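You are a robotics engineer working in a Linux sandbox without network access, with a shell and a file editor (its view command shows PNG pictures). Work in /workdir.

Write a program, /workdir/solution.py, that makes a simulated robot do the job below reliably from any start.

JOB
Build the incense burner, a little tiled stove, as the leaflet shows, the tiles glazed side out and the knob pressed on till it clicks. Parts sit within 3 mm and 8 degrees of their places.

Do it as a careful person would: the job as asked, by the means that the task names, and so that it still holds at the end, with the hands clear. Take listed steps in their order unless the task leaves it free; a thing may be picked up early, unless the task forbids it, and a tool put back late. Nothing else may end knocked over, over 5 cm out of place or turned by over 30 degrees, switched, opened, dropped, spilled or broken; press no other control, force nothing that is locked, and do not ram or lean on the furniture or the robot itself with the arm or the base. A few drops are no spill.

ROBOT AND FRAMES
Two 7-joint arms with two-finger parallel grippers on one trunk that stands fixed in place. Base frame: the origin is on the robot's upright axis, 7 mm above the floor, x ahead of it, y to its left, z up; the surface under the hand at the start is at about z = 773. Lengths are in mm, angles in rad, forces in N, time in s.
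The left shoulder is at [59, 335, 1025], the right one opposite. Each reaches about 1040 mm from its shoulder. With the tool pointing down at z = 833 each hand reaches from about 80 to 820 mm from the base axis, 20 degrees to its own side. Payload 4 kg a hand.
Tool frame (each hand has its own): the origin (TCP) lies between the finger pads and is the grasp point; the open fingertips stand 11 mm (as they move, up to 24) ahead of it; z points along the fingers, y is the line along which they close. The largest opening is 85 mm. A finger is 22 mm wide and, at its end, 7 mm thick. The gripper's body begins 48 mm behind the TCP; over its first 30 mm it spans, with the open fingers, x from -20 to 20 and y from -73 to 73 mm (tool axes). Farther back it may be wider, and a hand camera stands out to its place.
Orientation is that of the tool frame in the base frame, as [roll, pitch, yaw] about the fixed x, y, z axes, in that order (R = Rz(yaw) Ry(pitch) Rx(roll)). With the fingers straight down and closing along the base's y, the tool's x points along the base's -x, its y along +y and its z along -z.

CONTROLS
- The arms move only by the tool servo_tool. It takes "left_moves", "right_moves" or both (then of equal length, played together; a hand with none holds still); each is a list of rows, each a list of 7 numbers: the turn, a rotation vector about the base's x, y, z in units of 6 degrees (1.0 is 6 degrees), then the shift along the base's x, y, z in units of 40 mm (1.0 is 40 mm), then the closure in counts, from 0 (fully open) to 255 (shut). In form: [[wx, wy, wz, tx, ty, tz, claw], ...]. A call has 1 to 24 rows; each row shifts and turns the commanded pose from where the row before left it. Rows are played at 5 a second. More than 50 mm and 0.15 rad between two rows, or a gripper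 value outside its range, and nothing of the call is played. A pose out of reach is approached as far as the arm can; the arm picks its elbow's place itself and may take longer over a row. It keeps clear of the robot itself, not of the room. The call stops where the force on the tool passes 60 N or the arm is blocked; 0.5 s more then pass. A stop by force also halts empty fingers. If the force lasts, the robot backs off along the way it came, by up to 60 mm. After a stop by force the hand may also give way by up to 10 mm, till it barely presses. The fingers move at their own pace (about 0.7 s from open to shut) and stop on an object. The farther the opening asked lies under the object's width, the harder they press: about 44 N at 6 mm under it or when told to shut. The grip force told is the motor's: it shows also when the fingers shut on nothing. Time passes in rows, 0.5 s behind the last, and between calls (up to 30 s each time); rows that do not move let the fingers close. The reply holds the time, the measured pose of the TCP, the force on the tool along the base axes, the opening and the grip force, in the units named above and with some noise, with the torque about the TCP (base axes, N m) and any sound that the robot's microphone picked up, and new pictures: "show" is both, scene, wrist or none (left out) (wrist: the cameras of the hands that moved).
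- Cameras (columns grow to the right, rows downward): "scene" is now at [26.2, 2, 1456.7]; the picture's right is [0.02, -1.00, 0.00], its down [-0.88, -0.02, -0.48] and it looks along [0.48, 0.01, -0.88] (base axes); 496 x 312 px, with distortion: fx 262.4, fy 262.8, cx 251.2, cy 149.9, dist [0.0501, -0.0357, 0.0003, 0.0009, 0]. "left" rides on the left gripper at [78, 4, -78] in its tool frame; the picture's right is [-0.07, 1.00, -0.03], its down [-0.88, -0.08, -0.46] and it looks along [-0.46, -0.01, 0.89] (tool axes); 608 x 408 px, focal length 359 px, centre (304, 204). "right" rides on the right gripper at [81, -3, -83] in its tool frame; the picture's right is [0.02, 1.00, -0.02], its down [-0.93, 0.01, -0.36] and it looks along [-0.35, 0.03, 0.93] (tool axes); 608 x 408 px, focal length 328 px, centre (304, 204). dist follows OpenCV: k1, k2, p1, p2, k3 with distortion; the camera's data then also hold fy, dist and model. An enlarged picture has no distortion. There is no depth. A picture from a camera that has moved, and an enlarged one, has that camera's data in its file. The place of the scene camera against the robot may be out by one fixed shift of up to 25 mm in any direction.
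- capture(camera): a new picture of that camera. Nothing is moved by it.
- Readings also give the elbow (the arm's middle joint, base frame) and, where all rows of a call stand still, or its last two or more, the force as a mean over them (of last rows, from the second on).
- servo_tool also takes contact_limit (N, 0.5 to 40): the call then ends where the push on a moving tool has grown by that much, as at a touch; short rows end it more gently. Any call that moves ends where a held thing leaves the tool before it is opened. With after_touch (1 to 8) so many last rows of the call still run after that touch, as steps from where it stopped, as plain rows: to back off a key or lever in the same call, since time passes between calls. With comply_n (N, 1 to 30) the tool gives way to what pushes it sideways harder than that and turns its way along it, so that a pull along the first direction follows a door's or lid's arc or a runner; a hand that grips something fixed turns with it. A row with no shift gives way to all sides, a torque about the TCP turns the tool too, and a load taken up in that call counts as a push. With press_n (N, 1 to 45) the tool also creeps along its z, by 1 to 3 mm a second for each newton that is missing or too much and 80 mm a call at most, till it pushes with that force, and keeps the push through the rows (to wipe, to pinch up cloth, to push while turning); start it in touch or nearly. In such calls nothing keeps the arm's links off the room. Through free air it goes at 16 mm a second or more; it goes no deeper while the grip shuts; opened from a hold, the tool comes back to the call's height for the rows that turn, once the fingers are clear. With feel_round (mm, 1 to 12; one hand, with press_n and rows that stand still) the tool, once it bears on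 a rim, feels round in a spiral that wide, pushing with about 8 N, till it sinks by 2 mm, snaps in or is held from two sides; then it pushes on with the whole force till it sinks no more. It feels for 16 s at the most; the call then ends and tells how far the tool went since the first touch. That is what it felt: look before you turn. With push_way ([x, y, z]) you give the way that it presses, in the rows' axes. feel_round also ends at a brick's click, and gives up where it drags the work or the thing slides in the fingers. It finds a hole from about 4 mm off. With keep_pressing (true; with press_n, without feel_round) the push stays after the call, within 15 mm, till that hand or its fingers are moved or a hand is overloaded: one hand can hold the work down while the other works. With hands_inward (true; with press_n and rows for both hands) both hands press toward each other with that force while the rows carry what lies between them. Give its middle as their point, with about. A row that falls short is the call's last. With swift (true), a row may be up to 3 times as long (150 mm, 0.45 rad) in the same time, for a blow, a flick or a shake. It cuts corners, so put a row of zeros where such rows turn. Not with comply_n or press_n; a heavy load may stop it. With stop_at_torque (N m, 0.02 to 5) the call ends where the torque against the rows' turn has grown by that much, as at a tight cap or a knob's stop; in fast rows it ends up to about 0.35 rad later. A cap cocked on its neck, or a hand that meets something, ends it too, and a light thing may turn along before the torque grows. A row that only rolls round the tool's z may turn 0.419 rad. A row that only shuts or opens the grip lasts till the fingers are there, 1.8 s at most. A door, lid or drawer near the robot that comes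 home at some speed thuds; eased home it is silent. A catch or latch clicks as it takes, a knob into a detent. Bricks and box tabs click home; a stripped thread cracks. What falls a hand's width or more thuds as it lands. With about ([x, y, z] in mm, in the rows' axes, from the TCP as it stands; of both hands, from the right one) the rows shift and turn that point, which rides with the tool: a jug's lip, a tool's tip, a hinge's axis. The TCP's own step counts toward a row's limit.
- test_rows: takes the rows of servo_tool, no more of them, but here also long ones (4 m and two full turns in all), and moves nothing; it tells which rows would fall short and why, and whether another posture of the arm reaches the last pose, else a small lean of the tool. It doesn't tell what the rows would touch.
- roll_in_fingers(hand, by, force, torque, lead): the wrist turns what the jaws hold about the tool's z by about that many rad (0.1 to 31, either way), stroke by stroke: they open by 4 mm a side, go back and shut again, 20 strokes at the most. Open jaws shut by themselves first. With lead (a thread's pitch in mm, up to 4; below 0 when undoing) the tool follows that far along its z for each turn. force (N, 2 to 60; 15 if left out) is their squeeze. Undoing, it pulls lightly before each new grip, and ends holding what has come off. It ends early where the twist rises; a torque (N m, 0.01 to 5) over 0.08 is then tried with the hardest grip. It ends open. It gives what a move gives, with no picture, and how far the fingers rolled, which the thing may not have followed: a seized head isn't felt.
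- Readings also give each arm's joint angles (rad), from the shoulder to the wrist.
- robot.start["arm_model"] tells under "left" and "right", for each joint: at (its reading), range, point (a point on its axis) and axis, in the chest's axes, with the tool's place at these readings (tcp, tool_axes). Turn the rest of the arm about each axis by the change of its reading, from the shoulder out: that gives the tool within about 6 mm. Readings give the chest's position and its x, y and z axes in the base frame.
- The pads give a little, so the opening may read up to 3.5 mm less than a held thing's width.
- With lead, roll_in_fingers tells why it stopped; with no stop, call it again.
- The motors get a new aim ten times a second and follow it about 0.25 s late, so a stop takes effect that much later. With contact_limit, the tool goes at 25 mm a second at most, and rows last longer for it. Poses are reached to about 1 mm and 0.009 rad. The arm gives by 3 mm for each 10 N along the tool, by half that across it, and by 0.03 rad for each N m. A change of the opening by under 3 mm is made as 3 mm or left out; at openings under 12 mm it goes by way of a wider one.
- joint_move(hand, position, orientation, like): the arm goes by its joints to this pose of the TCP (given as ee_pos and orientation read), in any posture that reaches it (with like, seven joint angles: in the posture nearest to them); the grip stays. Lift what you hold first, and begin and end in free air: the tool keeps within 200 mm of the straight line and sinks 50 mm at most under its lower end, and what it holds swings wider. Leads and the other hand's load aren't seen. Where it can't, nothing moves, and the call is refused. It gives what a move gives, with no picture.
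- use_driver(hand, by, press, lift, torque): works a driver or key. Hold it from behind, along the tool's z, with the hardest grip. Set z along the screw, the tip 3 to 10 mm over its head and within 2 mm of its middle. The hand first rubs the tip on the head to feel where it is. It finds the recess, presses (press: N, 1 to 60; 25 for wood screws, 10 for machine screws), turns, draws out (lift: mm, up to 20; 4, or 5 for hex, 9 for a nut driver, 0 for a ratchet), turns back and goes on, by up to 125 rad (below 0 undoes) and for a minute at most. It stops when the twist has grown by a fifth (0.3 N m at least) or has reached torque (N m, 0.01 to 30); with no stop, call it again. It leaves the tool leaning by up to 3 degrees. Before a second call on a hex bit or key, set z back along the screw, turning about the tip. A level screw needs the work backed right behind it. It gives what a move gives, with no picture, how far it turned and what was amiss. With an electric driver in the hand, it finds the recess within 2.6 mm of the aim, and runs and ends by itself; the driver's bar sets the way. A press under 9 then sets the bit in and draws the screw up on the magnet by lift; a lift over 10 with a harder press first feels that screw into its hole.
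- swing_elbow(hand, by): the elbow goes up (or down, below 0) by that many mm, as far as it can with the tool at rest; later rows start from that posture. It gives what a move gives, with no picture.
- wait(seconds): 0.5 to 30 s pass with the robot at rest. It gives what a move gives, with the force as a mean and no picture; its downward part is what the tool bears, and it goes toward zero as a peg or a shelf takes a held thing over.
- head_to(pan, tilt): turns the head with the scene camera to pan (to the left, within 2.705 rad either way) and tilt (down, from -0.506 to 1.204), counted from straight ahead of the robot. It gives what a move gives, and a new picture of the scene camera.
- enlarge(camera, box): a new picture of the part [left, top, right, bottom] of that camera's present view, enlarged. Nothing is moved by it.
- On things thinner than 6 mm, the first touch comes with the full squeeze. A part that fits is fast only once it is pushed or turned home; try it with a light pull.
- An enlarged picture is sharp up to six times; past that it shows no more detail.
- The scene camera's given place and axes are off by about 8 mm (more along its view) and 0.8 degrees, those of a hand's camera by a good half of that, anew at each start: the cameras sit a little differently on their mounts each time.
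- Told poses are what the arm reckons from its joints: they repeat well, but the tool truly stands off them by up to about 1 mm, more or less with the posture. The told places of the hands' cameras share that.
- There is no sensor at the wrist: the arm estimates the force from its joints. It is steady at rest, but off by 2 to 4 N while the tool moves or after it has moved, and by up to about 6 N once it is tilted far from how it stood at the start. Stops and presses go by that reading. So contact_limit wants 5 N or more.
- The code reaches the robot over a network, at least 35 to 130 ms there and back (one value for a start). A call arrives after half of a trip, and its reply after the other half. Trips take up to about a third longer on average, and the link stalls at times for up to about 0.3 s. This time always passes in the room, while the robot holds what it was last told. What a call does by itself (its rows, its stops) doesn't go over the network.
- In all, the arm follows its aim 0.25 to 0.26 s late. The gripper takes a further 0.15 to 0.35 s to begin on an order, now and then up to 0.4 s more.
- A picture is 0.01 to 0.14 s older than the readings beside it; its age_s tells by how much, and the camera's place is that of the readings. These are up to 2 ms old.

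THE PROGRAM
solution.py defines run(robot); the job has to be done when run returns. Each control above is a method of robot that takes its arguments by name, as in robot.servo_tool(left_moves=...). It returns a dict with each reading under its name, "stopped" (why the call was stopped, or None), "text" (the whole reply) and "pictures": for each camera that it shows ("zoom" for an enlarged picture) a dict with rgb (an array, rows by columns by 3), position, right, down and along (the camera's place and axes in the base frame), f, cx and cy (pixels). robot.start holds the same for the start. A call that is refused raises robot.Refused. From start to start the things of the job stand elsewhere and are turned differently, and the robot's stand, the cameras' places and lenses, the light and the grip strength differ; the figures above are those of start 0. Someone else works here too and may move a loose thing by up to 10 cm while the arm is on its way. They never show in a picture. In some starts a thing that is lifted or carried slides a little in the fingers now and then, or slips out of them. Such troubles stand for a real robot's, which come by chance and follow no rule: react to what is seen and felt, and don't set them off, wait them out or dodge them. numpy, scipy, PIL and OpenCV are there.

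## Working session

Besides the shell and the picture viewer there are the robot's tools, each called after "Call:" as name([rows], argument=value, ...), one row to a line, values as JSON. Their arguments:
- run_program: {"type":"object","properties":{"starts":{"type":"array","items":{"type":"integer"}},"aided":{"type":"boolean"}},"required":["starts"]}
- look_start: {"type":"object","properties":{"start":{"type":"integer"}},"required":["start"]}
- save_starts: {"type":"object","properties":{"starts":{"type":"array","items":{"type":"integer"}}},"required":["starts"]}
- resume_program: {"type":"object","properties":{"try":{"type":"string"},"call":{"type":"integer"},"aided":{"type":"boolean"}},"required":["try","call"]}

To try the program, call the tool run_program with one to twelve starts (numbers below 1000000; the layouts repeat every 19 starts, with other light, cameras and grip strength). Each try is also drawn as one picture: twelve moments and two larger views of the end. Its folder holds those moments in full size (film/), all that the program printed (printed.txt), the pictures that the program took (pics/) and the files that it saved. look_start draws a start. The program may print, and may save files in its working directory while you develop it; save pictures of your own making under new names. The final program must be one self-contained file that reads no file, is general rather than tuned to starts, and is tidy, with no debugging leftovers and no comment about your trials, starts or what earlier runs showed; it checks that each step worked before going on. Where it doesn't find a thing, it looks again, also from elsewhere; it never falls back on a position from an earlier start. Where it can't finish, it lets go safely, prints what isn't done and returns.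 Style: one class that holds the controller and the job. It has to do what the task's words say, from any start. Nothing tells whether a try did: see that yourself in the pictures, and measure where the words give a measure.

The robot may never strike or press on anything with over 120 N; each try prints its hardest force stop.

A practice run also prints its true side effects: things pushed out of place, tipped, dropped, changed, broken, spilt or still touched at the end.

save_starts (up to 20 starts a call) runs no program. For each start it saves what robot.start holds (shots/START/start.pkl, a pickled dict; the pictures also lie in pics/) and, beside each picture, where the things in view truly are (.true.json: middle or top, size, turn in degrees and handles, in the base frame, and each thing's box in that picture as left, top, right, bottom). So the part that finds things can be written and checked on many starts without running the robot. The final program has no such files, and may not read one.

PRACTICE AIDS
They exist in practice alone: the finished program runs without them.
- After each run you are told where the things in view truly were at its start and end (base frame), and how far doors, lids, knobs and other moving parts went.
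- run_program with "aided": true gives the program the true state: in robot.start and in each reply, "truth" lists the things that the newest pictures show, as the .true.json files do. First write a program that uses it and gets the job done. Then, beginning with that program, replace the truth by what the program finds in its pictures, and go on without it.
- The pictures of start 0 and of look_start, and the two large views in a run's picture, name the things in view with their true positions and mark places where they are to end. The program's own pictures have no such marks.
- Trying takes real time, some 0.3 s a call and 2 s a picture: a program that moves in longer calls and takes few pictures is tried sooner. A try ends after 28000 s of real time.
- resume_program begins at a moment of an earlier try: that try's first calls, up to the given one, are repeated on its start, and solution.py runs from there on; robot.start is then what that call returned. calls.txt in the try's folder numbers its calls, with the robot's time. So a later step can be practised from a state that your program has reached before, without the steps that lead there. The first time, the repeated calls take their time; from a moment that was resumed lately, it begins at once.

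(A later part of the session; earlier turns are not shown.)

Call:
run_program(starts=[8], aided=true)

```text
start 8: the program ran to its end; ended at 88 s after 95 calls; force stops 0; side effects: none; picture: runs/008_start8/film.png
truly, at the start (base frame, mm): model stove frame middle [351.0, 112.0, 842.0], turned 4.0 degrees; model bench middle [358.0, 461.0, 811.0], turned 68.0 degrees; model bench middle [465.0, -322.0, 802.0], turned -1.0 degrees; fire door tile middle [343.0, 416.0, 814.0], turned -84.0 degrees; stove tile middle [266.0, 286.0, 814.0], turned 94.0 degrees; stove tile middle [287.0, -15.0, 814.0], turned 94.0 degrees; stove tile middle [292.0, -79.0, 814.0], turned 94.0 degrees; stove tile middle [296.0, -143.0, 814.0], turned 94.0 degrees; stove tile middle [355.0, 286.0, 814.0], turned 106.0 degrees; stove tile middle [307.0, 356.0, 814.0], turned 101.0 degrees; stove tile middle [353.0, -10.0, 814.0], turned 94.0 degrees; stove tile middle [357.0, -74.0, 814.0], turned 93.0 degrees; stove tile middle [362.0, -138.0, 814.0], turned 94.0 degrees; stove cornice middle [431.0, 344.0, 806.0], turned -171.0 degrees; incense dish middle [256.0, -185.0, 801.0], turned -2.0 degrees; incense cone middle [463.0, -84.0, 806.0], turned -98.0 degrees
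truly, at the end (base frame, mm): model stove frame middle [351.0, 112.0, 842.0], turned 4.0 degrees; model bench middle [358.0, 461.0, 811.0], turned 68.0 degrees; fire door tile middle [343.0, 416.0, 814.0], turned -84.0 degrees; stove tile middle [287.0, -15.0, 814.0], turned 94.0 degrees; stove tile middle [292.0, -79.0, 814.0], turned 94.0 degrees; stove tile middle [355.0, 286.0, 814.0], turned 106.0 degrees; stove tile middle [307.0, 356.0, 814.0], turned 101.0 degrees; stove tile middle [353.0, -10.0, 814.0], turned 94.0 degrees; stove tile middle [357.0, -74.0, 814.0], turned 93.0 degrees; stove tile middle [362.0, -138.0, 814.0], turned 94.0 degrees; stove cornice middle [431.0, 344.0, 806.0], turned -171.0 degrees; incense cone middle [463.0, -84.0, 806.0], turned -98.0 degrees; stove dome middle [510.0, -181.0, 822.0], turned 154.0 degrees; dome knob middle [327.0, -130.0, 802.0], turned 147.0 degrees; raclette cheese slice middle [368.0, -567.0, 802.0], turned 105.0 degrees; raclette cheese slice middle [374.0, -636.0, 802.0], turned 100.0 degrees
```

```bash
cd /workdir; cut -c1-170 runs/008_start8/log.txt; du -sh runs/008_start8; df -h . | tail -1
```

```text
   l 11 [ 387.2  534.4 1054.8] err [0.1 0.3 0.2] q [-1.33  0.35 -1.05  1.59  0.3   1.38  2.09] [123.35  -2.13] t 3.0 
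   r 8 [ 436.79   35.38 1119.79] err [-0.19  0.12  0.01] q [ 0.65  0.43  0.03  1.1  -0.24  1.52  1.8 ] [92.06  1.65] t 5.2 
   r 8 [307.19 137.06 999.43] err [-0.89  0.04 -0.63] q [1.24 0.54 0.02 1.31 0.25 1.29 1.55] [78.96  1.48] t 8.8 
   r 10 [385.49  56.76 993.96] err [-0.59  0.54  0.14] q [ 0.53  0.45 -0.09  1.57 -0.48  1.09  1.91] [161.53   1.76] t 12.7 
   r 13 [296.94 151.55 993.15] err [-1.04  0.25 -0.25] q [1.54 0.64 0.33 1.24 0.25 1.35 0.29] [22.08  0.12] t 17.2 
   r 8 [388.16  60.42 994.62] err [-0.86  0.28 -0.32] q [ 0.7   0.44  0.1   1.54 -0.49  1.12  1.07] [165.33   0.84] t 20.6 
   r 14 [ 338.16   97.52 1006.19] err [-0.66  0.78 -0.59] q [ 1.4   0.46  0.53  1.46 -0.15  1.16 -0.64] [139.53  -0.97] t 25.3 
   r 14 [ 361.15  -52.18 1040.29] err [-0.75  0.58 -0.09] q [ 0.7   0.23  0.26  1.68 -0.41  1.28  1.28] [157.31   0.98] t 30.0 
   r 4 [ 286.67  -13.39 1044.01] err [-0.47  0.99  0.29] q [ 0.98 -0.02  0.08  1.94 -0.08  0.89  0.69] [86.08  0.45] t 33.1 
   r 6 [ 286.67 -213.39 1044.01] err [-0.87  0.69 -0.31] q [ 0.92 -0.37  0.51  2.17 -0.04  1.03  1.15] [85.68  1.02] t 36.5 
   r 5 [ 397.11 -209.12 1030.51] err [-0.01  1.12 -1.61] q [ 0.67  0.4   0.85  1.62 -0.52  1.63  1.89] [106.19   1.37] t 39.9 
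   r 5 [ 324.06 -353.61 1044.82] err [-0.36 -0.29 -0.62] q [ 0.57 -0.07  0.95  1.96 -0.23  1.34  2.  ] [136.58   1.71] t 43.2 
   r 6 [ 393.4 -534.3 1054.8] err [-0.2  0.4 -0.7] q [ 0.27  0.3   1.1   1.62 -0.28  1.38  2.71] [122.71   2.13] t 46.8 
   l 12 [301.89  91.68 999.61] err [-0.39  0.12  0.09] q [-1.03 -0.6  -1.39  1.95 -0.48  1.14  2.63] [81.15 -1.56] t 49.9 
   l 10 [397.05 152.39 996.64] err [0.15 0.11 0.06] q [-2.29 -0.63 -1.96  1.63 -0.76  1.72  2.77] [131.6   -2.05] t 53.7 
   l 13 [290.91  69.29 991.1 ] err [0.59 0.51 0.  ] q [-0.91 -0.62 -1.55  1.94 -0.26  1.02  1.03] [22.97 -0.05] t 59.0 
   l 8 [382.77 160.34 997.94] err [ 0.73 -0.34  0.76] q [-2.17 -0.47 -1.9   1.81 -0.75  1.52  1.95] [170.32  -1.23] t 62.6 
   l 14 [ 339.91  119.78 1007.77] err [0.39 0.32 1.13] q [-1.31 -0.61 -1.33  1.92 -0.65  1.28  0.39] [148.24   0.73] t 67.7 
   l 15 [ 389.79  270.68 1034.8 ] err [1.01 1.32 0.  ] q [-2.58 -0.47 -2.1   1.59 -0.51  1.74  2.15] [94.02 -1.49] t 72.5 
   l 5 [ 278.61  233.9  1044.93] err [0.89 1.   0.17] q [-2.24  0.39 -2.51  2.15 -0.02  1.07  1.27] [84.36 -1.11] t 76.1 
   l 6 [ 278.61  433.9  1044.93] err [0.69 0.6  0.07] q [-2.17  0.58 -1.94  1.97  0.22  1.3   1.7 ] [85.69 -2.16] t 79.5 
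   l 5 [ 389.79  430.68 1034.8 ] err [1.11 0.92 0.3 ] q [-1.09  0.69 -1.23  1.46  0.33  1.71  1.46] [66.47 -1.82] t 82.9 
   l 5 [ 316.06  574.48 1046.9 ] err [0.94 0.92 0.3 ] q [-1.71  0.68 -1.42  1.52  0.38  1.6   1.86] [92.44 -2.33] t 86.3 
27M	runs/008_start8
/dev/vda        252G  1.6G   80G   2% /
```

```bash
cd /workdir && ls && wc -l src/* *.py
```

```text
base0.py
base1.py
dev_tail.py
devlib.py
exp.py
fit1.py
fit2.py
fit3.py
mk.sh
mont.py
pics
runs
shots
solution.py
src
start0
tmp
tri.py
  168 src/a_geo.py
  106 src/b_models.py
  128 src/c_fit.py
   40 src/e_arm.py
  201 src/f_ctl.py
   43 base0.py
   48 base1.py
   17 dev_tail.py
   93 devlib.py
   17 exp.py
   52 fit1.py
   28 fit2.py
   45 fit3.py
   13 mont.py
  677 solution.py
   35 tri.py
 1711 total
```

```bash
cd /workdir && cat src/a_geo.py src/b_models.py src/c_fit.py
```

```text
"""Builds the tiled incense burner with two arms, guided by the two hand cameras.

Every part has a small solid model. Colour finds the parts, fitting the models' edges to the
pictures measures them, and each part is lined up with its seat while both are in view.
Lengths are in mm, angles in rad, and poses are 4 x 4 matrices.
"""
from functools import cache
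from itertools import product
from types import SimpleNamespace as Record

import cv2
import numpy as np
from scipy.spatial import ConvexHull
from scipy.spatial.transform import Rotation

# ---------------------------------------------------------------- poses

X, Y, Z = np.eye(3)
norm = np.linalg.norm


def unit(v):
    return v / np.maximum(norm(v, axis=-1, keepdims=True), 1e-9)


def wrap(angle, period=2 * np.pi):
    return (angle + period / 2) % period - period / 2


def rot(vector):
    return cv2.Rodrigues(np.array(vector, float))[0]


def rotvec(matrix):
    return Rotation.from_matrix(matrix[:3, :3]).as_rotvec()


def pose(position=(0, 0, 0), axes=np.eye(3)):
    matrix = np.eye(4)
    matrix[:3, :3], matrix[:3, 3] = axes, position
    return matrix


def turn(vector):
    return pose(axes=rot(vector))


def inverse(matrix):
    return np.linalg.inv(matrix)


def apply(matrix, points):
    return np.asarray(points, float) @ matrix[:3, :3].T + matrix[:3, 3]


def heading(vector):
    return np.arctan2(vector[1], vector[0])


def nudged(matrix, change):
    """The pose shifted by change[:3] and turned about its own origin by change[3:6]."""
    return pose(matrix[:3, 3] + change[:3], rot(change[3:6]) @ matrix[:3, :3])


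def shortest_turn(start, end):
    """The least rotation that takes one direction to another."""
    axis = np.cross(start, end)
    angle = np.arctan2(norm(axis), np.dot(start, end))
    if norm(axis) < 1e-6:
        axis = np.cross(start, X if abs(start[0]) < 0.7 else Y)
    return rot(unit(axis) * angle)


# ---------------------------------------------------------------- solid models

GREY, WHITE, GREEN, TAN, RED, BRASS, DARK = range(7)


def box(xs, ys, zs, colour):
    return np.array(list(product(xs, ys, zs)), float), colour


def rounded(xs, ys, zs, radius, colour):
    """A box with rounded edges."""
    core, _ = box(*[(min(span) + radius, max(span) - radius) for span in (xs, ys, zs)], colour)
    ball = radius * unit(np.array(list(product((-1, 0, 1), repeat=3)), float))
    points = (core[:, None] + ball).reshape(-1, 3)
    return points[ConvexHull(points).vertices], colour


def lathe(profile, colour, sides=32):
    """A convex solid of revolution about z, from (radius, height) pairs."""
    angles = np.arange(sides) * 2 * np.pi / sides
    return np.array([(r * np.cos(a), r * np.sin(a), z) for r, z in profile for a in angles]), colour


def depths(shape, points):
    """How far each point lies outside each solid of the shape (below 0 inside)."""
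    return np.maximum.reduceat(points @ shape.planes[:, :3].T + shape.planes[:, 3], shape.first, axis=1)


def hull_edges(corners, hull, spacing):
    """Points along a convex solid's edges, with their directions and the two faces' normals."""
    rows = []
    for face, neighbours in enumerate(hull.neighbors):
        for opposite, other in enumerate(neighbours):
            one, two = hull.equations[face, :3], hull.equations[other, :3]
            if other > face and one @ two < 0.99999:
                a, b = corners[np.delete(hull.simplices[face], opposite)]
                count = max(1, round(norm(b - a) / spacing))
                points = a + np.outer((np.arange(count) + 0.5) / count, b - a)
                rows.append(np.c_[points, np.tile(np.r_[unit(b - a), one, two], (count, 1))])
    return np.vstack(rows)


def hull_skin(corners, hull, spacing):
    """Points spread evenly over a convex solid's surface, with their normals."""
    a, b, c = corners[hull.simplices].transpose(1, 0, 2)
    area = np.cumsum(norm(np.cross(b - a, c - a), axis=1) / 2)
    index = np.arange(max(8, int(area[-1] / spacing ** 2))) + 0.5
    face = np.searchsorted(area, index / len(index) * area[-1])
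    u, v = index * 0.7548777 % 1, index * 0.5698403 % 1
    u, v = np.where(u + v > 1, 1 - u, u)[:, None], np.where(u + v > 1, 1 - v, v)[:, None]
    return np.c_[a[face] + u * (b - a)[face] + v * (c - a)[face], hull.equations[face, :3]]


def make_shape(solids, scale=1.0, spacing=2.0, skin_spacing=3.0):
    """Joins convex solids into one model with sampled edges and surface."""
    corners = [points * scale for points, _ in solids]
    hulls = [ConvexHull(points) for points in corners]
    planes = [np.unique(hull.equations.round(5), axis=0) for hull in hulls]
    colours = np.array([colour for _, colour in solids])
    shape = Record(planes=np.vstack(planes), first=np.cumsum([0] + [len(p) for p in planes[:-1]]),
                   solids=corners, colours=colours, corners=np.vstack(corners))
    edges = [hull_edges(c, h, spacing) for c, h in zip(corners, hulls)]
    colour = np.repeat(colours, [len(e) for e in edges])
    point, along, one, two = np.hsplit(np.vstack(edges), 4)
    alike = colour[:, None] == colours
    past_one = depths(shape, point + 0.06 * one - 0.02 * two) < 0
    past_two = depths(shape, point + 0.06 * two - 0.02 * one) < 0
    keep = ~((past_one | past_two) & alike).any(1) & ~(past_one.any(1) & past_two.any(1))
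    shape.edge, shape.along, shape.one, shape.two = point[keep], along[keep], one[keep], two[keep]
    shape.edge_colour = colour[keep]
    shape.sharp = (shape.one * shape.two).sum(1) < 0.6
    skins = [hull_skin(c, h, skin_spacing) for c, h in zip(corners, hulls)]
    point, normal = np.hsplit(np.vstack(skins), 2)
    keep = (depths(shape, point + 0.06 * normal) > 0).all(1)
    shape.skin, shape.normal = point[keep], normal[keep]
    shape.skin_colour = np.repeat(colours, [len(s) for s in skins])[keep]
    shape.middle = (shape.corners.min(0) + shape.corners.max(0)) / 2
    shape.radius = norm(shape.corners - shape.middle, axis=1).max()
    return shape


def hidden_by(shape, eye, points, margin=-0.05):
    """Which points the shape, grown by the margin, hides from the eye (all in the shape's frame)."""
    rays = points - eye
    hidden = np.zeros(len(points), bool)
    near = norm(np.cross(unit(rays), shape.middle - eye), axis=1) < shape.radius + 2 * abs(margin)
    if near.any():
        outside = (shape.planes[:, :3] @ eye + shape.planes[:, 3] - margin).astype(np.float32)
        rate = (rays[near] @ shape.planes[:, :3].T + 1e-7).astype(np.float32)
        crossing = -outside / rate
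        enter = np.maximum.reduceat(np.where(rate < 0, crossing, 0), shape.first, axis=1)
        leave = np.minimum.reduceat(np.where(rate > 0, crossing, 1), shape.first, axis=1)
        hidden[near] = (np.maximum(enter, 0) < np.minimum(leave, 1)).any(1)
    return hidden


# ---------------------------------------------------------------- the kit, at scale 1
# Each part's origin is the middle of its foot. The stove's front and a tile's glaze face -y.

BASE_TOP, POST_TOP, POST_PITCH, STOVE_Y = 16.0, 99.2, 54.75, 8.8
TILE_HEIGHT, CORNICE_PLUG, CORNICE_TOP = 41.3, 8.0, 16.0
BOARD_HALF, BOARD_THICKNESS = np.array([131.0, 451.0]), 9.3


def frame_solids():
    solids = [box((-103.75, 103.75), (-55.7, 55.7), (0, BASE_TOP), WHITE),
              box((-51.7, -3), (-51.8, -27.5), (BASE_TOP - 1, BASE_TOP + 0.3), DARK)]
    for i, j in product((-1, 1), repeat=2):
        solids.append(box((i * 74.6, i * 95.4), (STOVE_Y + j * 17.8, STOVE_Y + j * 25.2),
                          (BASE_TOP - 1, BASE_TOP + 0.07), GREY))
    a, b = 4.6, 7.7
    middle = [((-a, a), (-b, b)), ((-b, b), (a, b)), ((-b, b), (-b, -a))]
    corner = [((-a, b), (-a, b)), ((a, b), (-b, b)), ((-b, b), (a, b)), ((-b, -a), (-b, -a))]
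    for i, j in product((-1, 0, 1), (-1, 1)):
        for xs, ys in corner if i else middle:
            solids.append(box(i * POST_PITCH + (i or 1) * np.array(xs), STOVE_Y + j * (POST_PITCH / 2 + np.array(ys)),
                              (BASE_TOP, POST_TOP), GREEN))
    return solids


def board_solids():
    """The work board with its racks; the origin is on its top, and x points to the leaflet."""
    deep, wide = BOARD_HALF
    solids = [box((-deep, deep), (-wide, wide), (-BOARD_THICKNESS, -0.1), TAN),
              box((4.8 - deep, deep - 4.8), (4.8 - wide, wide - 4.8), (-1, 0), GREY)]
    for x, end, rail in product((-25.0, -93.3), (-1, 1), (-1, 1)):
        solids.append(box((x + rail * 4.8, x + rail * 11.4), (end * 128, end * 319), (0, 9.8), TAN))
    return solids


def leaflet_solids():
    """The room that the leaflet and its stand may take behind the board."""
    return [(np.array([(x, y, z) for y in (-270, 230) for x, z in ((146, -9), (222, 275), (330, 275), (330, -9))],
                      float), WHITE)]


TILE = [rounded((-22.4, 22.4), (-0.7, 4), (0, TILE_HEIGHT), 1.0, TAN),
        rounded((-22.4, 22.4), (-4, -0.7), (0, TILE_HEIGHT), 1.0, GREEN)]
BENCH_LEGS = [box((-9.8, 9.8), (end * 18.5, end * 24.4), (0, 22.4), TAN) for end in (-1, 1)]
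SOLIDS = {
    "frame": frame_solids(),
    "board": board_solids(),
    "leaflet": leaflet_solids(),
    "tile": TILE,
    "bench": [rounded((-11.3, 11.3), (-30, 30), (28.8, 33.3), 1.4, RED),
              rounded((-11.7, 11.7), (-30.4, 30.4), (22.4, 28.8), 1.0, TAN)] + BENCH_LEGS,
    "cornice": [rounded((-67.5, 67.5), (-40, 40), (CORNICE_PLUG, CORNICE_TOP), 2.0, GREEN),
                rounded((-49.8, 49.8), (-17.8, 17.8), (0, CORNICE_PLUG + 2), 1.5, TAN),
                lathe([(22.1, CORNICE_TOP), (22.1, 24.3)], WHITE),
                lathe([(18.4, 23), (18.4, 24.37)], GREEN)],
    "dish": [lathe([(16.75, 0), (17.5, 0.75), (17.5, 16.85), (16.75, 17.6)], BRASS),
             lathe([(8.7, 17.75), (8.7, 17.85)], BRASS, 24)],
    "cone": [lathe([(6.7, 0), (6.7, 12.8), (1.5, 23.4)], DARK, 24)],
    "dome": [lathe([(27.5, 0), (27.4, 22), (25.7, 32), (21.4, 40), (15, 45.5), (5, 48.5)], WHITE),
             lathe([(2.9, 48), (2.9, 55.5), (1.9, 57)], BRASS, 16)],
    "knob": [lathe([(7.8, 0), (7.8, 8.3)], GREEN, 24),
             lathe([(6.7, 8.3), (7.95, 12.6), (6.6, 17), (2.8, 21.2)], GREEN, 24)],
}


# ---------------------------------------------------------------- the hand, in its tool frame

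def fingertip(gap):
    """How far the fingertips stand ahead of the TCP at this opening."""
    return 11 + np.sqrt(57.15 ** 2 - (gap / 2 - 5) ** 2) - np.sqrt(57.15 ** 2 - 37.5 ** 2)


def pad_solids(gap):
    tip = fingertip(gap)
    outline = [(side * x, tip - back) for side in (-1, 1) for x, back in ((11, 37.5), (11, 3), (10.1, 0.9), (8, 0))]
    return [(np.array([(x, side * (gap / 2 + y), z) for x, z in outline for y in (0, 6.5)]), DARK) for side in (-1, 1)]


def finger_solids(gap):
    tip, inner = fingertip(gap), gap / 2
    links = [(7.5, [(inner + y, tip - back) for y in (6, 12.8) for back in (4.5, 38)]),
             (14.5, [(inner, tip - 37.5), (inner + 14, tip - 37.5), (inner + 33, tip - 44), (inner + 33, tip - 58),
                     (inner, tip - 58)]),
             (15.0, [(inner + 20, tip - 50), (inner + 33, tip - 48), (68, tip - 88), (68, tip - 106), (30, -100)]),
             (15.0, [(inner, tip - 44), (inner + 12, tip - 44), (19, -82), (7, -82)]),
             (19.5, [(0.62 * inner + y, tip - 63) for y in (2, 15)] + [(19, -82), (7, -82)])]
    return pad_solids(gap) + [(np.array([(x, side * y, z) for y, z in outline for x in (-half, half)]), DARK)
                              for half, outline in links for side in (-1, 1)]


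BODY_SOLIDS = [(np.array([(x, s * y, z) for x in (-20, 20) for s in (-1, 1) for y, z in ((22, -48), (43, -82), (43, -98))],
                         float), DARK),
               lathe([(22, -88), (39, -98), (47, -150), (50, -350)], DARK, 12),
               box((-60, -30), (-20, 20), (-125, -78), DARK),
               box((58, 108), (-24, 24), (-118, -66), DARK),
               box((30, 86), (-49, 49), (-170, -112), DARK)]


@cache
def hand_model(gap):
    """The fingers as a shape, and points all over the hand, at an opening in whole mm."""
    fingers = make_shape(finger_solids(gap), spacing=6, skin_spacing=9)
    body = make_shape(BODY_SOLIDS, spacing=14, skin_spacing=16)
    return Record(fingers=fingers, points=np.vstack([fingers.corners, fingers.edge, fingers.skin,
                                                     body.corners, body.edge[body.sharp], body.skin]))


# ---------------------------------------------------------------- fitting models to pictures

def pixels(view, points):
    """Picture coordinates of points that are given in the camera's frame."""
    return points[..., :2] / np.maximum(points[..., 2:], 1.0) * view.focal + view.centre


def sample(image, where, border=cv2.BORDER_REPLICATE):
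    """The image's values at any array of picture coordinates."""
    flat = where.reshape(-1, 2).astype(np.float32)
    padded = np.zeros((len(flat) // 1024 + 1, 1024, 2), np.float32)
    padded.reshape(-1, 2)[:len(flat)] = flat
    values = cv2.remap(image, padded, None, cv2.INTER_LINEAR, borderMode=border)
    return values.reshape((-1,) + image.shape[2:])[:len(flat)].reshape(where.shape[:-1] + image.shape[2:])


def in_picture(view, where, margin=3):
    height, width = view.rgb.shape[:2]
    return ((where > margin) & (where < (width - 1 - margin, height - 1 - margin))).all(-1)


def unobstructed(view, shape, to_camera, points, screens):
    """Which of a shape's points show; screens are other (shape, pose in the camera's frame, margin)."""
    seen = apply(to_camera, points)
    free = in_picture(view, pixels(view, seen)) & (seen[:, 2] > 20)
    free[free] = ~hidden_by(shape, inverse(to_camera)[:3, 3], points[free])
    for screen, place, margin in screens:
        back = inverse(place)
        free[free] = ~hidden_by(screen, back[:3, 3], apply(back, seen[free]), margin)
    return free


def visible_edges(view, shape, to_camera, screens):
    """Indices of the edge points that show as creases or outline."""
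    to_eye = inverse(to_camera)[:3, 3] - shape.edge
    one, two = (to_eye * shape.one).sum(1) > 0, (to_eye * shape.two).sum(1) > 0
    index = np.flatnonzero((one ^ two) | (one & two & shape.sharp))
    return index[unobstructed(view, shape, to_camera, shape.edge[index], screens)]


def edge_pixels(view, shape, to_camera, index):
    """Where the edge points fall in the picture, and the directions across the edges there."""
    where = pixels(view, apply(to_camera, shape.edge[index]))
    along = unit(pixels(view, apply(to_camera, shape.edge[index] + 0.1 * shape.along[index])) - where)
    return where, along[:, ::-1] * (1, -1)


def edge_strength(view, where, across):
    """How clearly the picture shows an edge across the given direction, from 0 to 1."""
    slope = norm(sample(view.tone, where + across) - sample(view.tone, where - across), axis=-1)
    sideways = across[..., ::-1] * (1, -1)
    other = norm(sample(view.tone, where + sideways) - sample(view.tone, where - sideways), axis=-1)
    return np.maximum(slope - other, 0) / (slope + 0.12)


def nearest_edges(view, where, across, reach):
    """Offsets to the likeliest picture edges within reach pixels, and their weights."""
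    steps = np.arange(-np.ceil(reach) - 2, np.ceil(reach) + 3)
    line = where[:, None] + steps[:, None] * across[:, None]
    sideways = 1.5 * across[:, None, ::-1] * (1, -1)
    profile = sum(sample(view.tone, line + k * sideways) for k in (-1, 0, 1)) / 3
    slope = norm(profile[:, 2:] - profile[:, :-2], axis=2)
    before, here, after = slope[:, :-2], slope[:, 1:-1], slope[:, 2:]
    clarity = here ** 2 / (here ** 2 + 0.05 ** 2) * ((here >= before) & (here > after) & (here > 0.015))
    best = np.arange(len(where)), (clarity * here ** 0.25 * np.exp(-(steps[2:-2] / reach) ** 2)).argmax(1)
    bend = np.minimum(before[best] - 2 * here[best] + after[best], -1e-6)
    offset = steps[2:-2][best[1]] + np.clip((before[best] - after[best]) / (2 * bend), -0.5, 0.5)
    return offset, clarity[best]


def fit_edges(sights, spread, reaches, start=None):
    """Finds the parameters that lay the models' edges on the pictures' edges.

    A sight is (view, shape, function from the parameters to the shape's pose in the camera's
    frame, screens). Spread is each parameter's prior deviation from zero, and reaches are the
    search widths in mm, round by round. Returns the parameters, their deviations and the share
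    of each sight's edges that was found.
    """
    spread = np.asarray(spread, float)
    values = np.zeros(len(spread)) if start is None else np.array(start, float)
    found = np.zeros((len(sights), 2))
    indices = [None] * len(sights)
    for number, reach in enumerate(reaches):
        slopes, offsets, weights, widths = [np.zeros((0, len(spread)))], [[]], [[]], [[]]
        for k, (view, shape, place, screens) in enumerate(sights):
            to_camera = place(values)
            if number % 2 == 0:
                indices[k] = visible_edges(view, shape, to_camera, screens)
            index = indices[k]
            found[k] = 0, len(index)
            if len(index) < 4:
                continue
            where, across = edge_pixels(view, shape, to_camera, index)
            per_mm = view.focal / np.median(apply(to_camera, shape.edge[index])[:, 2])
            width = np.clip(reach * per_mm, 1.6, 60)
            offset, weight = nearest_edges(view, where, across, width)
            found[k, 0] = (np.minimum(2 * weight, 1) * (abs(offset) < max(1.0, 0.45 * per_mm))).sum()
            moved = [pixels(view, apply(place(values + step), shape.edge[index])) for step in np.diag(spread * 1e-3)]
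            slopes.append(((np.array(moved) - where) * across).sum(2).T * 1e3)
            offsets.append(offset)
            weights.append(weight / (1 + (0.25 * per_mm) ** 2))
            widths.append(np.full(len(index), width))
        slope, offset, weight, width = (np.concatenate(a) for a in (slopes, offsets, weights, widths))
        step = np.zeros(len(spread))
        for _ in range(4):
            trust = weight / (1 + ((offset - slope @ step) / (0.5 * width)) ** 2) ** 2
            normal = slope.T * trust @ slope + np.eye(len(spread))
            step = np.linalg.solve(normal, slope.T @ (trust * offset) - values / spread)
        values = values + step * spread
    return Record(values=values, deviation=np.sqrt(np.diag(inverse(normal))) * spread,
                  shares=found[:, 0] / np.maximum(found[:, 1], 1), count=found[:, 1].sum(),
                  share=found[:, 0].sum() / max(found[:, 1].sum(), 1))


def best_shift(view, shape, to_camera, screens, reach):
    """The shift across the view, within reach mm, at which most of a shape's edges show."""
    index = visible_edges(view, shape, to_camera, screens)
    if len(index) < 4:
        return np.zeros(3), 0.0
    index = index[::len(index) // 300 + 1]
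    where, across = edge_pixels(view, shape, to_camera, index)
    per_mm = view.focal / np.median(apply(to_camera, shape.edge[index])[:, 2])
    count = int(np.clip(reach * per_mm / 1.5, 1, 12))
    shifts = np.array(list(product(np.linspace(-reach, reach, 2 * count + 1), repeat=2)))
    score = edge_strength(view, where + per_mm * shifts[:, None], across).mean(1)
    return np.r_[shifts[score.argmax()], 0], score.max()
```

```bash
cd /workdir && cat src/e_arm.py src/f_ctl.py
```

```text
# ---------------------------------------------------------------- the arms' reach

DOWN = np.diag([-1.0, 1.0, -1.0])
UPPER_ARM, FOREARM, WRIST_TO_TOOL = 420.8, 314.3, 309.5


def tool_axes(spin, pitch=0.0, roll=0.0):
    """Fingers down, spun about the upright, then tipped about the tool's y and x."""
    return rot(Z * spin) @ DOWN @ rot(Y * pitch) @ rot(X * roll)


def lean_and_spin(tool):
    lean = shortest_turn(-Z, tool[:3, 2])
    return rotvec(lean), heading(-lean.T @ tool[:3, 0])


def posture(shoulder, tool):
    """With the elbow up: the margin (mm) to the arm's limits, and the last joint's angle."""
    reach = tool[:3, 3] - WRIST_TO_TOOL * tool[:3, 2] - shoulder
    span = norm(reach)
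    way = reach / span
    along = (UPPER_ARM ** 2 - FOREARM ** 2 + span ** 2) / (2 * span)
    up = Z + 0.25 * np.sign(shoulder[1]) * Y
    elbow = along * way + np.sqrt(max(UPPER_ARM ** 2 - along ** 2, 1.0)) * unit(up - (up @ way) * way)
    forearm = unit(reach - elbow) @ tool[:3, :3]
    bend = np.arccos(np.clip(forearm[2], -1, 1))
    margin = min(span - 250, 722 - span, (bend - 0.22) * 200, (1.98 - bend) * 200, reach[0] - 90)
    return margin, heading(forearm)


def straight_path(start, end, extra_spin=0.0, step=42.0):
    """Poses from start (left out) to end, one for each row, slower at both ends."""
    (lean, spin), (end_lean, end_spin) = lean_and_spin(start), lean_and_spin(end)
    swing, shift = wrap(end_spin - spin) + extra_spin, end[:3, 3] - start[:3, 3]
    rows = max(norm(shift) / step, (abs(swing) + norm(end_lean - lean)) / 0.14)
    lengths = np.r_[0.5, np.ones(int(np.ceil(rows)) - 1), 0.5] if rows > 0.5 else np.ones(1)
    return [pose(start[:3, 3] + s * shift, rot(lean + s * (end_lean - lean)) @ tool_axes(spin + s * swing))
            for s in np.cumsum(lengths) / lengths.sum()]


class Setback(Exception):
    """A step did not work; the job looks again and has another go."""


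class StoveBuilder:
    """The controller of both arms, and the job."""

    def __init__(self, robot):
        self.robot = robot
        self.readings = robot.start
        self.hands = []
        for name, side in (("left", 1), ("right", -1)):
            picture = robot.start["pictures"][name]
            shoulder = np.add(robot.start["chest position"], robot.start["arm_model"][name]["point"][1])
            hand = Record(name=name, side=side, shoulder=shoulder, claw=0, load=None, grip=None, parked=False,
                          focal=picture["f"], size=np.array(picture["rgb"].shape[1::-1]))
            hand.aim = self.tool(hand)
            hand.told_mount = hand.mount = inverse(hand.aim) @ self.camera_pose(picture)
            self.hands.append(hand)
        self.scale = 1.0
        self.shapes = {}
        self.things = []
        self.frame = self.board = None

    # ------------------------------------------------------------ readings and rows

    def tool(self, hand):
        angles = self.readings[hand.name + "_orientation"]
        return pose(self.readings[hand.name + "_ee_pos"], Rotation.from_euler("xyz", angles).as_matrix())

    def gap(self, hand):
        return self.readings[hand.name + "_finger_gap"]

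    def play(self, hand, path, gap=None, **options):
        """Sends a path as rows. Returns why it was stopped, or None."""
        if gap is not None:
            hand.claw = int(np.clip(round(255 * (1 - gap / 85)), 0, 255))
        hand.parked = False
        for first in range(0, len(path), 24):
            poses = [hand.aim] + path[first:first + 24]
            rows = [np.r_[rotvec(b @ inverse(a)) / np.radians(6), (b - a)[:3, 3] / 40].tolist() + [hand.claw]
                    for a, b in zip(poses, poses[1:])]
            self.readings = self.robot.servo_tool(**{hand.name + "_moves": rows}, **options)
            tool, hand.aim = self.tool(hand), poses[-1]
            if self.readings["stopped"] or "press_n" in options:
                way = tool[:3, 2] if "press_n" in options else unit((poses[-1] - poses[0])[:3, 3])
                hand.aim = pose(way * (way @ (tool - hand.aim)[:3, 3])) @ hand.aim
            astray = norm((tool - hand.aim)[:3, 3]) > 6 or norm(rotvec(tool @ inverse(hand.aim))) > 0.05
            if astray:
                hand.aim = tool
            if self.readings["stopped"] or astray:
                return self.readings["stopped"] or "the arm fell short"
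        return None

    def glide(self, hand, goal, step=42.0, **options):
        return self.play(hand, straight_path(hand.aim, goal, step=step), **options)

    def shift(self, hand, by, step=42.0, **options):
        return self.glide(hand, pose(by) @ hand.aim, step, **options)

    def set_gap(self, hand, gap):
        self.play(hand, [hand.aim], gap)

    def rest(self, seconds=0.5):
        self.readings = self.robot.wait(seconds=seconds)

    # ------------------------------------------------------------ keeping clear of things

    def shape(self, kind):
        if kind not in self.shapes:
            spacing = {"board": 10, "leaflet": 60, "frame": 3, "cornice": 2.5, "cone": 1, "knob": 1}.get(kind, 1.5)
            self.shapes[kind] = make_shape(SOLIDS[kind], self.scale, spacing, 1.5 * spacing)
        return self.shapes[kind]

    def add_thing(self, kind, place):
        thing = Record(kind=kind, pose=place, seat=None)
        self.things.append(thing)
        return thing

    def clearance(self, points, apart_from=(), enough=30.0):
        """The least distance from the points to the known things, up to enough."""
        least = enough
        for thing in self.things:
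            if not any(thing is other for other in apart_from):
                shape = self.shape(thing.kind)
                local = apply(inverse(thing.pose), points)
                near = ((local > shape.corners.min(0) - least) & (local < shape.corners.max(0) + least)).all(1)
                if near.any():
                    least = min(least, depths(shape, local[near]).min())
        if self.board:
            least = min(least, points[:, 2].min() - self.board.pose[2, 3] + BOARD_THICKNESS)
        return least

    def outline(self, hand):
        """Points all over the hand and its load, in the tool frame."""
        points = hand_model(round(self.gap(hand))).points
        if hand.load:
            shape = self.shape(hand.load.kind)
            points = np.vstack([points, apply(hand.grip, np.vstack([shape.corners[::3], shape.skin[::6]]))])
        return points

    def reachable(self, hand, tool, margin=0.0):
        room, last_joint = posture(hand.shoulder, tool)
        return room > margin and abs(last_joint) < 2.95

    def can_follow(self, hand, path):
        """Whether the arm stays within its limits all along a path."""
        room, last_joint = np.array([posture(hand.shoulder, tool) for tool in [hand.aim] + path]).T
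        last_joint = np.unwrap(np.r_[-hand.side * self.readings[hand.name + "_joint angles"][6], last_joint])[1:]
        return room.min() > min(room[0], 0) - 4 and abs(last_joint).max() < max(3.1, abs(last_joint[0]) + 0.1)

    def route(self, hand, goal, gap=None):
        """The lowest clear path that goes up, across and down to the goal."""
        start, points = hand.aim, self.outline(hand)
        if gap is not None:
            points = np.vstack([points, hand_model(round(gap)).fingers.edge])

        def room(tool):
            return self.clearance(apply(tool, points), [hand.load])

        needed = min(18, room(start) - 2, room(goal) - 2)
        lowest = min(start[2, 3], goal[2, 3])
        for bow, height in product((0, 90, -90), lowest + np.r_[0:100:20, 100:301:40]):
            corners = [pose(Z * max(height - tool[2, 3], 0)) @ tool for tool in (start, goal)]
            for extra_spin in (0, -2 * np.pi, 2 * np.pi):
                across = straight_path(*corners, extra_spin, step=42 if bow == 0 else 25)
                if bow and len(across) < 12:
                    continue
                across = [pose(X * bow * np.sin(np.pi * (k + 1) / len(across))) @ tool for k, tool in enumerate(across)]
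                up = straight_path(start, corners[0]) if height > start[2, 3] else []
                down = straight_path(corners[1], goal) if height > goal[2, 3] else []
                path = up + across + down
                if self.can_follow(hand, path) and all(room(b) > needed and room((a + b) / 2) > needed
                                                       for a, b in zip([start] + path, path)):
                    return path
        raise Setback(f"no clear way for the {hand.name} hand")

    def travel(self, hand, goal, gap=None):
        """Takes the hand through free air to the goal, with the other hand out of its way."""
        for other in self.hands:
            if other is not hand and not other.parked:
                self.park(other)
        self.follow(hand, goal, gap)

    def follow(self, hand, goal, gap=None):
        stopped = self.play(hand, self.route(hand, goal, gap), gap)
        if stopped:
            raise Setback(f"the {hand.name} hand did not arrive: {stopped}")

    def park(self, hand):
        self.follow(hand, pose(hand.shoulder + (330, 200 * hand.side, 30), tool_axes(1.3 * hand.side)))
        hand.parked = True

    # ------------------------------------------------------------ taking pictures

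    @staticmethod
    def camera_pose(picture):
        axes = np.c_[picture["right"], picture["down"], picture["along"]]
        return pose(picture["position"], Rotation.from_matrix(axes).as_matrix())

    def enlarged(self, hand, low, high):
        window = np.r_[low, high].round().astype(int).tolist()
        return self.robot.enlarge(camera=hand.name, box=window)["pictures"]["zoom"]

    def as_view(self, hand, picture, rgb):
        return Record(hand=hand, rgb=rgb, focal=picture["f"], centre=np.array([picture["cx"], picture["cy"]]) - 0.5,
                      tool=self.camera_pose(picture) @ inverse(hand.told_mount), gap=self.gap(hand), colours=None,
                      tone=cv2.GaussianBlur(np.sqrt(rgb.astype(np.float32) / 255 + 0.02), (0, 0), 0.7))

    def wide_view(self, hand, fine=False):
        """All that the hand's camera sees; a fine view is pieced together from four enlargements."""
        count = 2 if fine else 1
        part = hand.size / count
        pieces = [[self.enlarged(hand, part * (i, j), part * (i + 1, j + 1)) for i in range(count)] for j in range(count)]
        return self.as_view(hand, pieces[0][0], np.vstack([np.hstack([p["rgb"] for p in row]) for row in pieces]))

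    def close_view(self, hand, points, margin=10.0):
        """An enlargement that shows these points, and margin mm around them."""
        seen = apply(inverse(self.tool(hand) @ hand.mount), points)
        where = pixels(Record(focal=hand.focal, centre=hand.size / 2), seen)
        extent = np.ptp(where, axis=0) + 2 * margin * hand.focal / max(seen[:, 2].mean(), 50)
        half = hand.size / 2 * np.clip((extent / hand.size).max(), 0.2, 1)
        middle = np.clip((where.min(0) + where.max(0)) / 2, half, hand.size - half)
        picture = self.enlarged(hand, middle - half, middle + half)
        return self.as_view(hand, picture, picture["rgb"])

    def face(self, hand, target, distance, spin, pitch=0.0, roll=0.0):
        """Points the hand's camera at the target, as nearly with this attitude as the arm can."""
        sight = unit(hand.mount[:3, :3] @ (0, -0.12, 1))
        points = self.outline(hand)
        changes = product((0, -0.4, 0.4, -0.9, 0.9), *[(0, -0.15, 0.15, -0.3, 0.3, -0.5, 0.5)] * 2, (0, -0.15, 0.2, 0.5))
        for a, b, c, farther in sorted(changes, key=lambda change: norm(np.multiply(change, (0.5, 1, 1, 1.5)))):
            axes = tool_axes(spin + a, pitch + b, roll + c)
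            tool = pose(target - axes @ (hand.mount[:3, 3] + sight * distance * (1 + farther)), axes)
            if self.reachable(hand, tool, 20) and self.clearance(apply(tool, points), [hand.load]) > 25:
                self.travel(hand, tool, None if hand.load else 85)
                self.rest()
                return
        raise Setback(f"the {hand.name} hand finds no place to look from")
```

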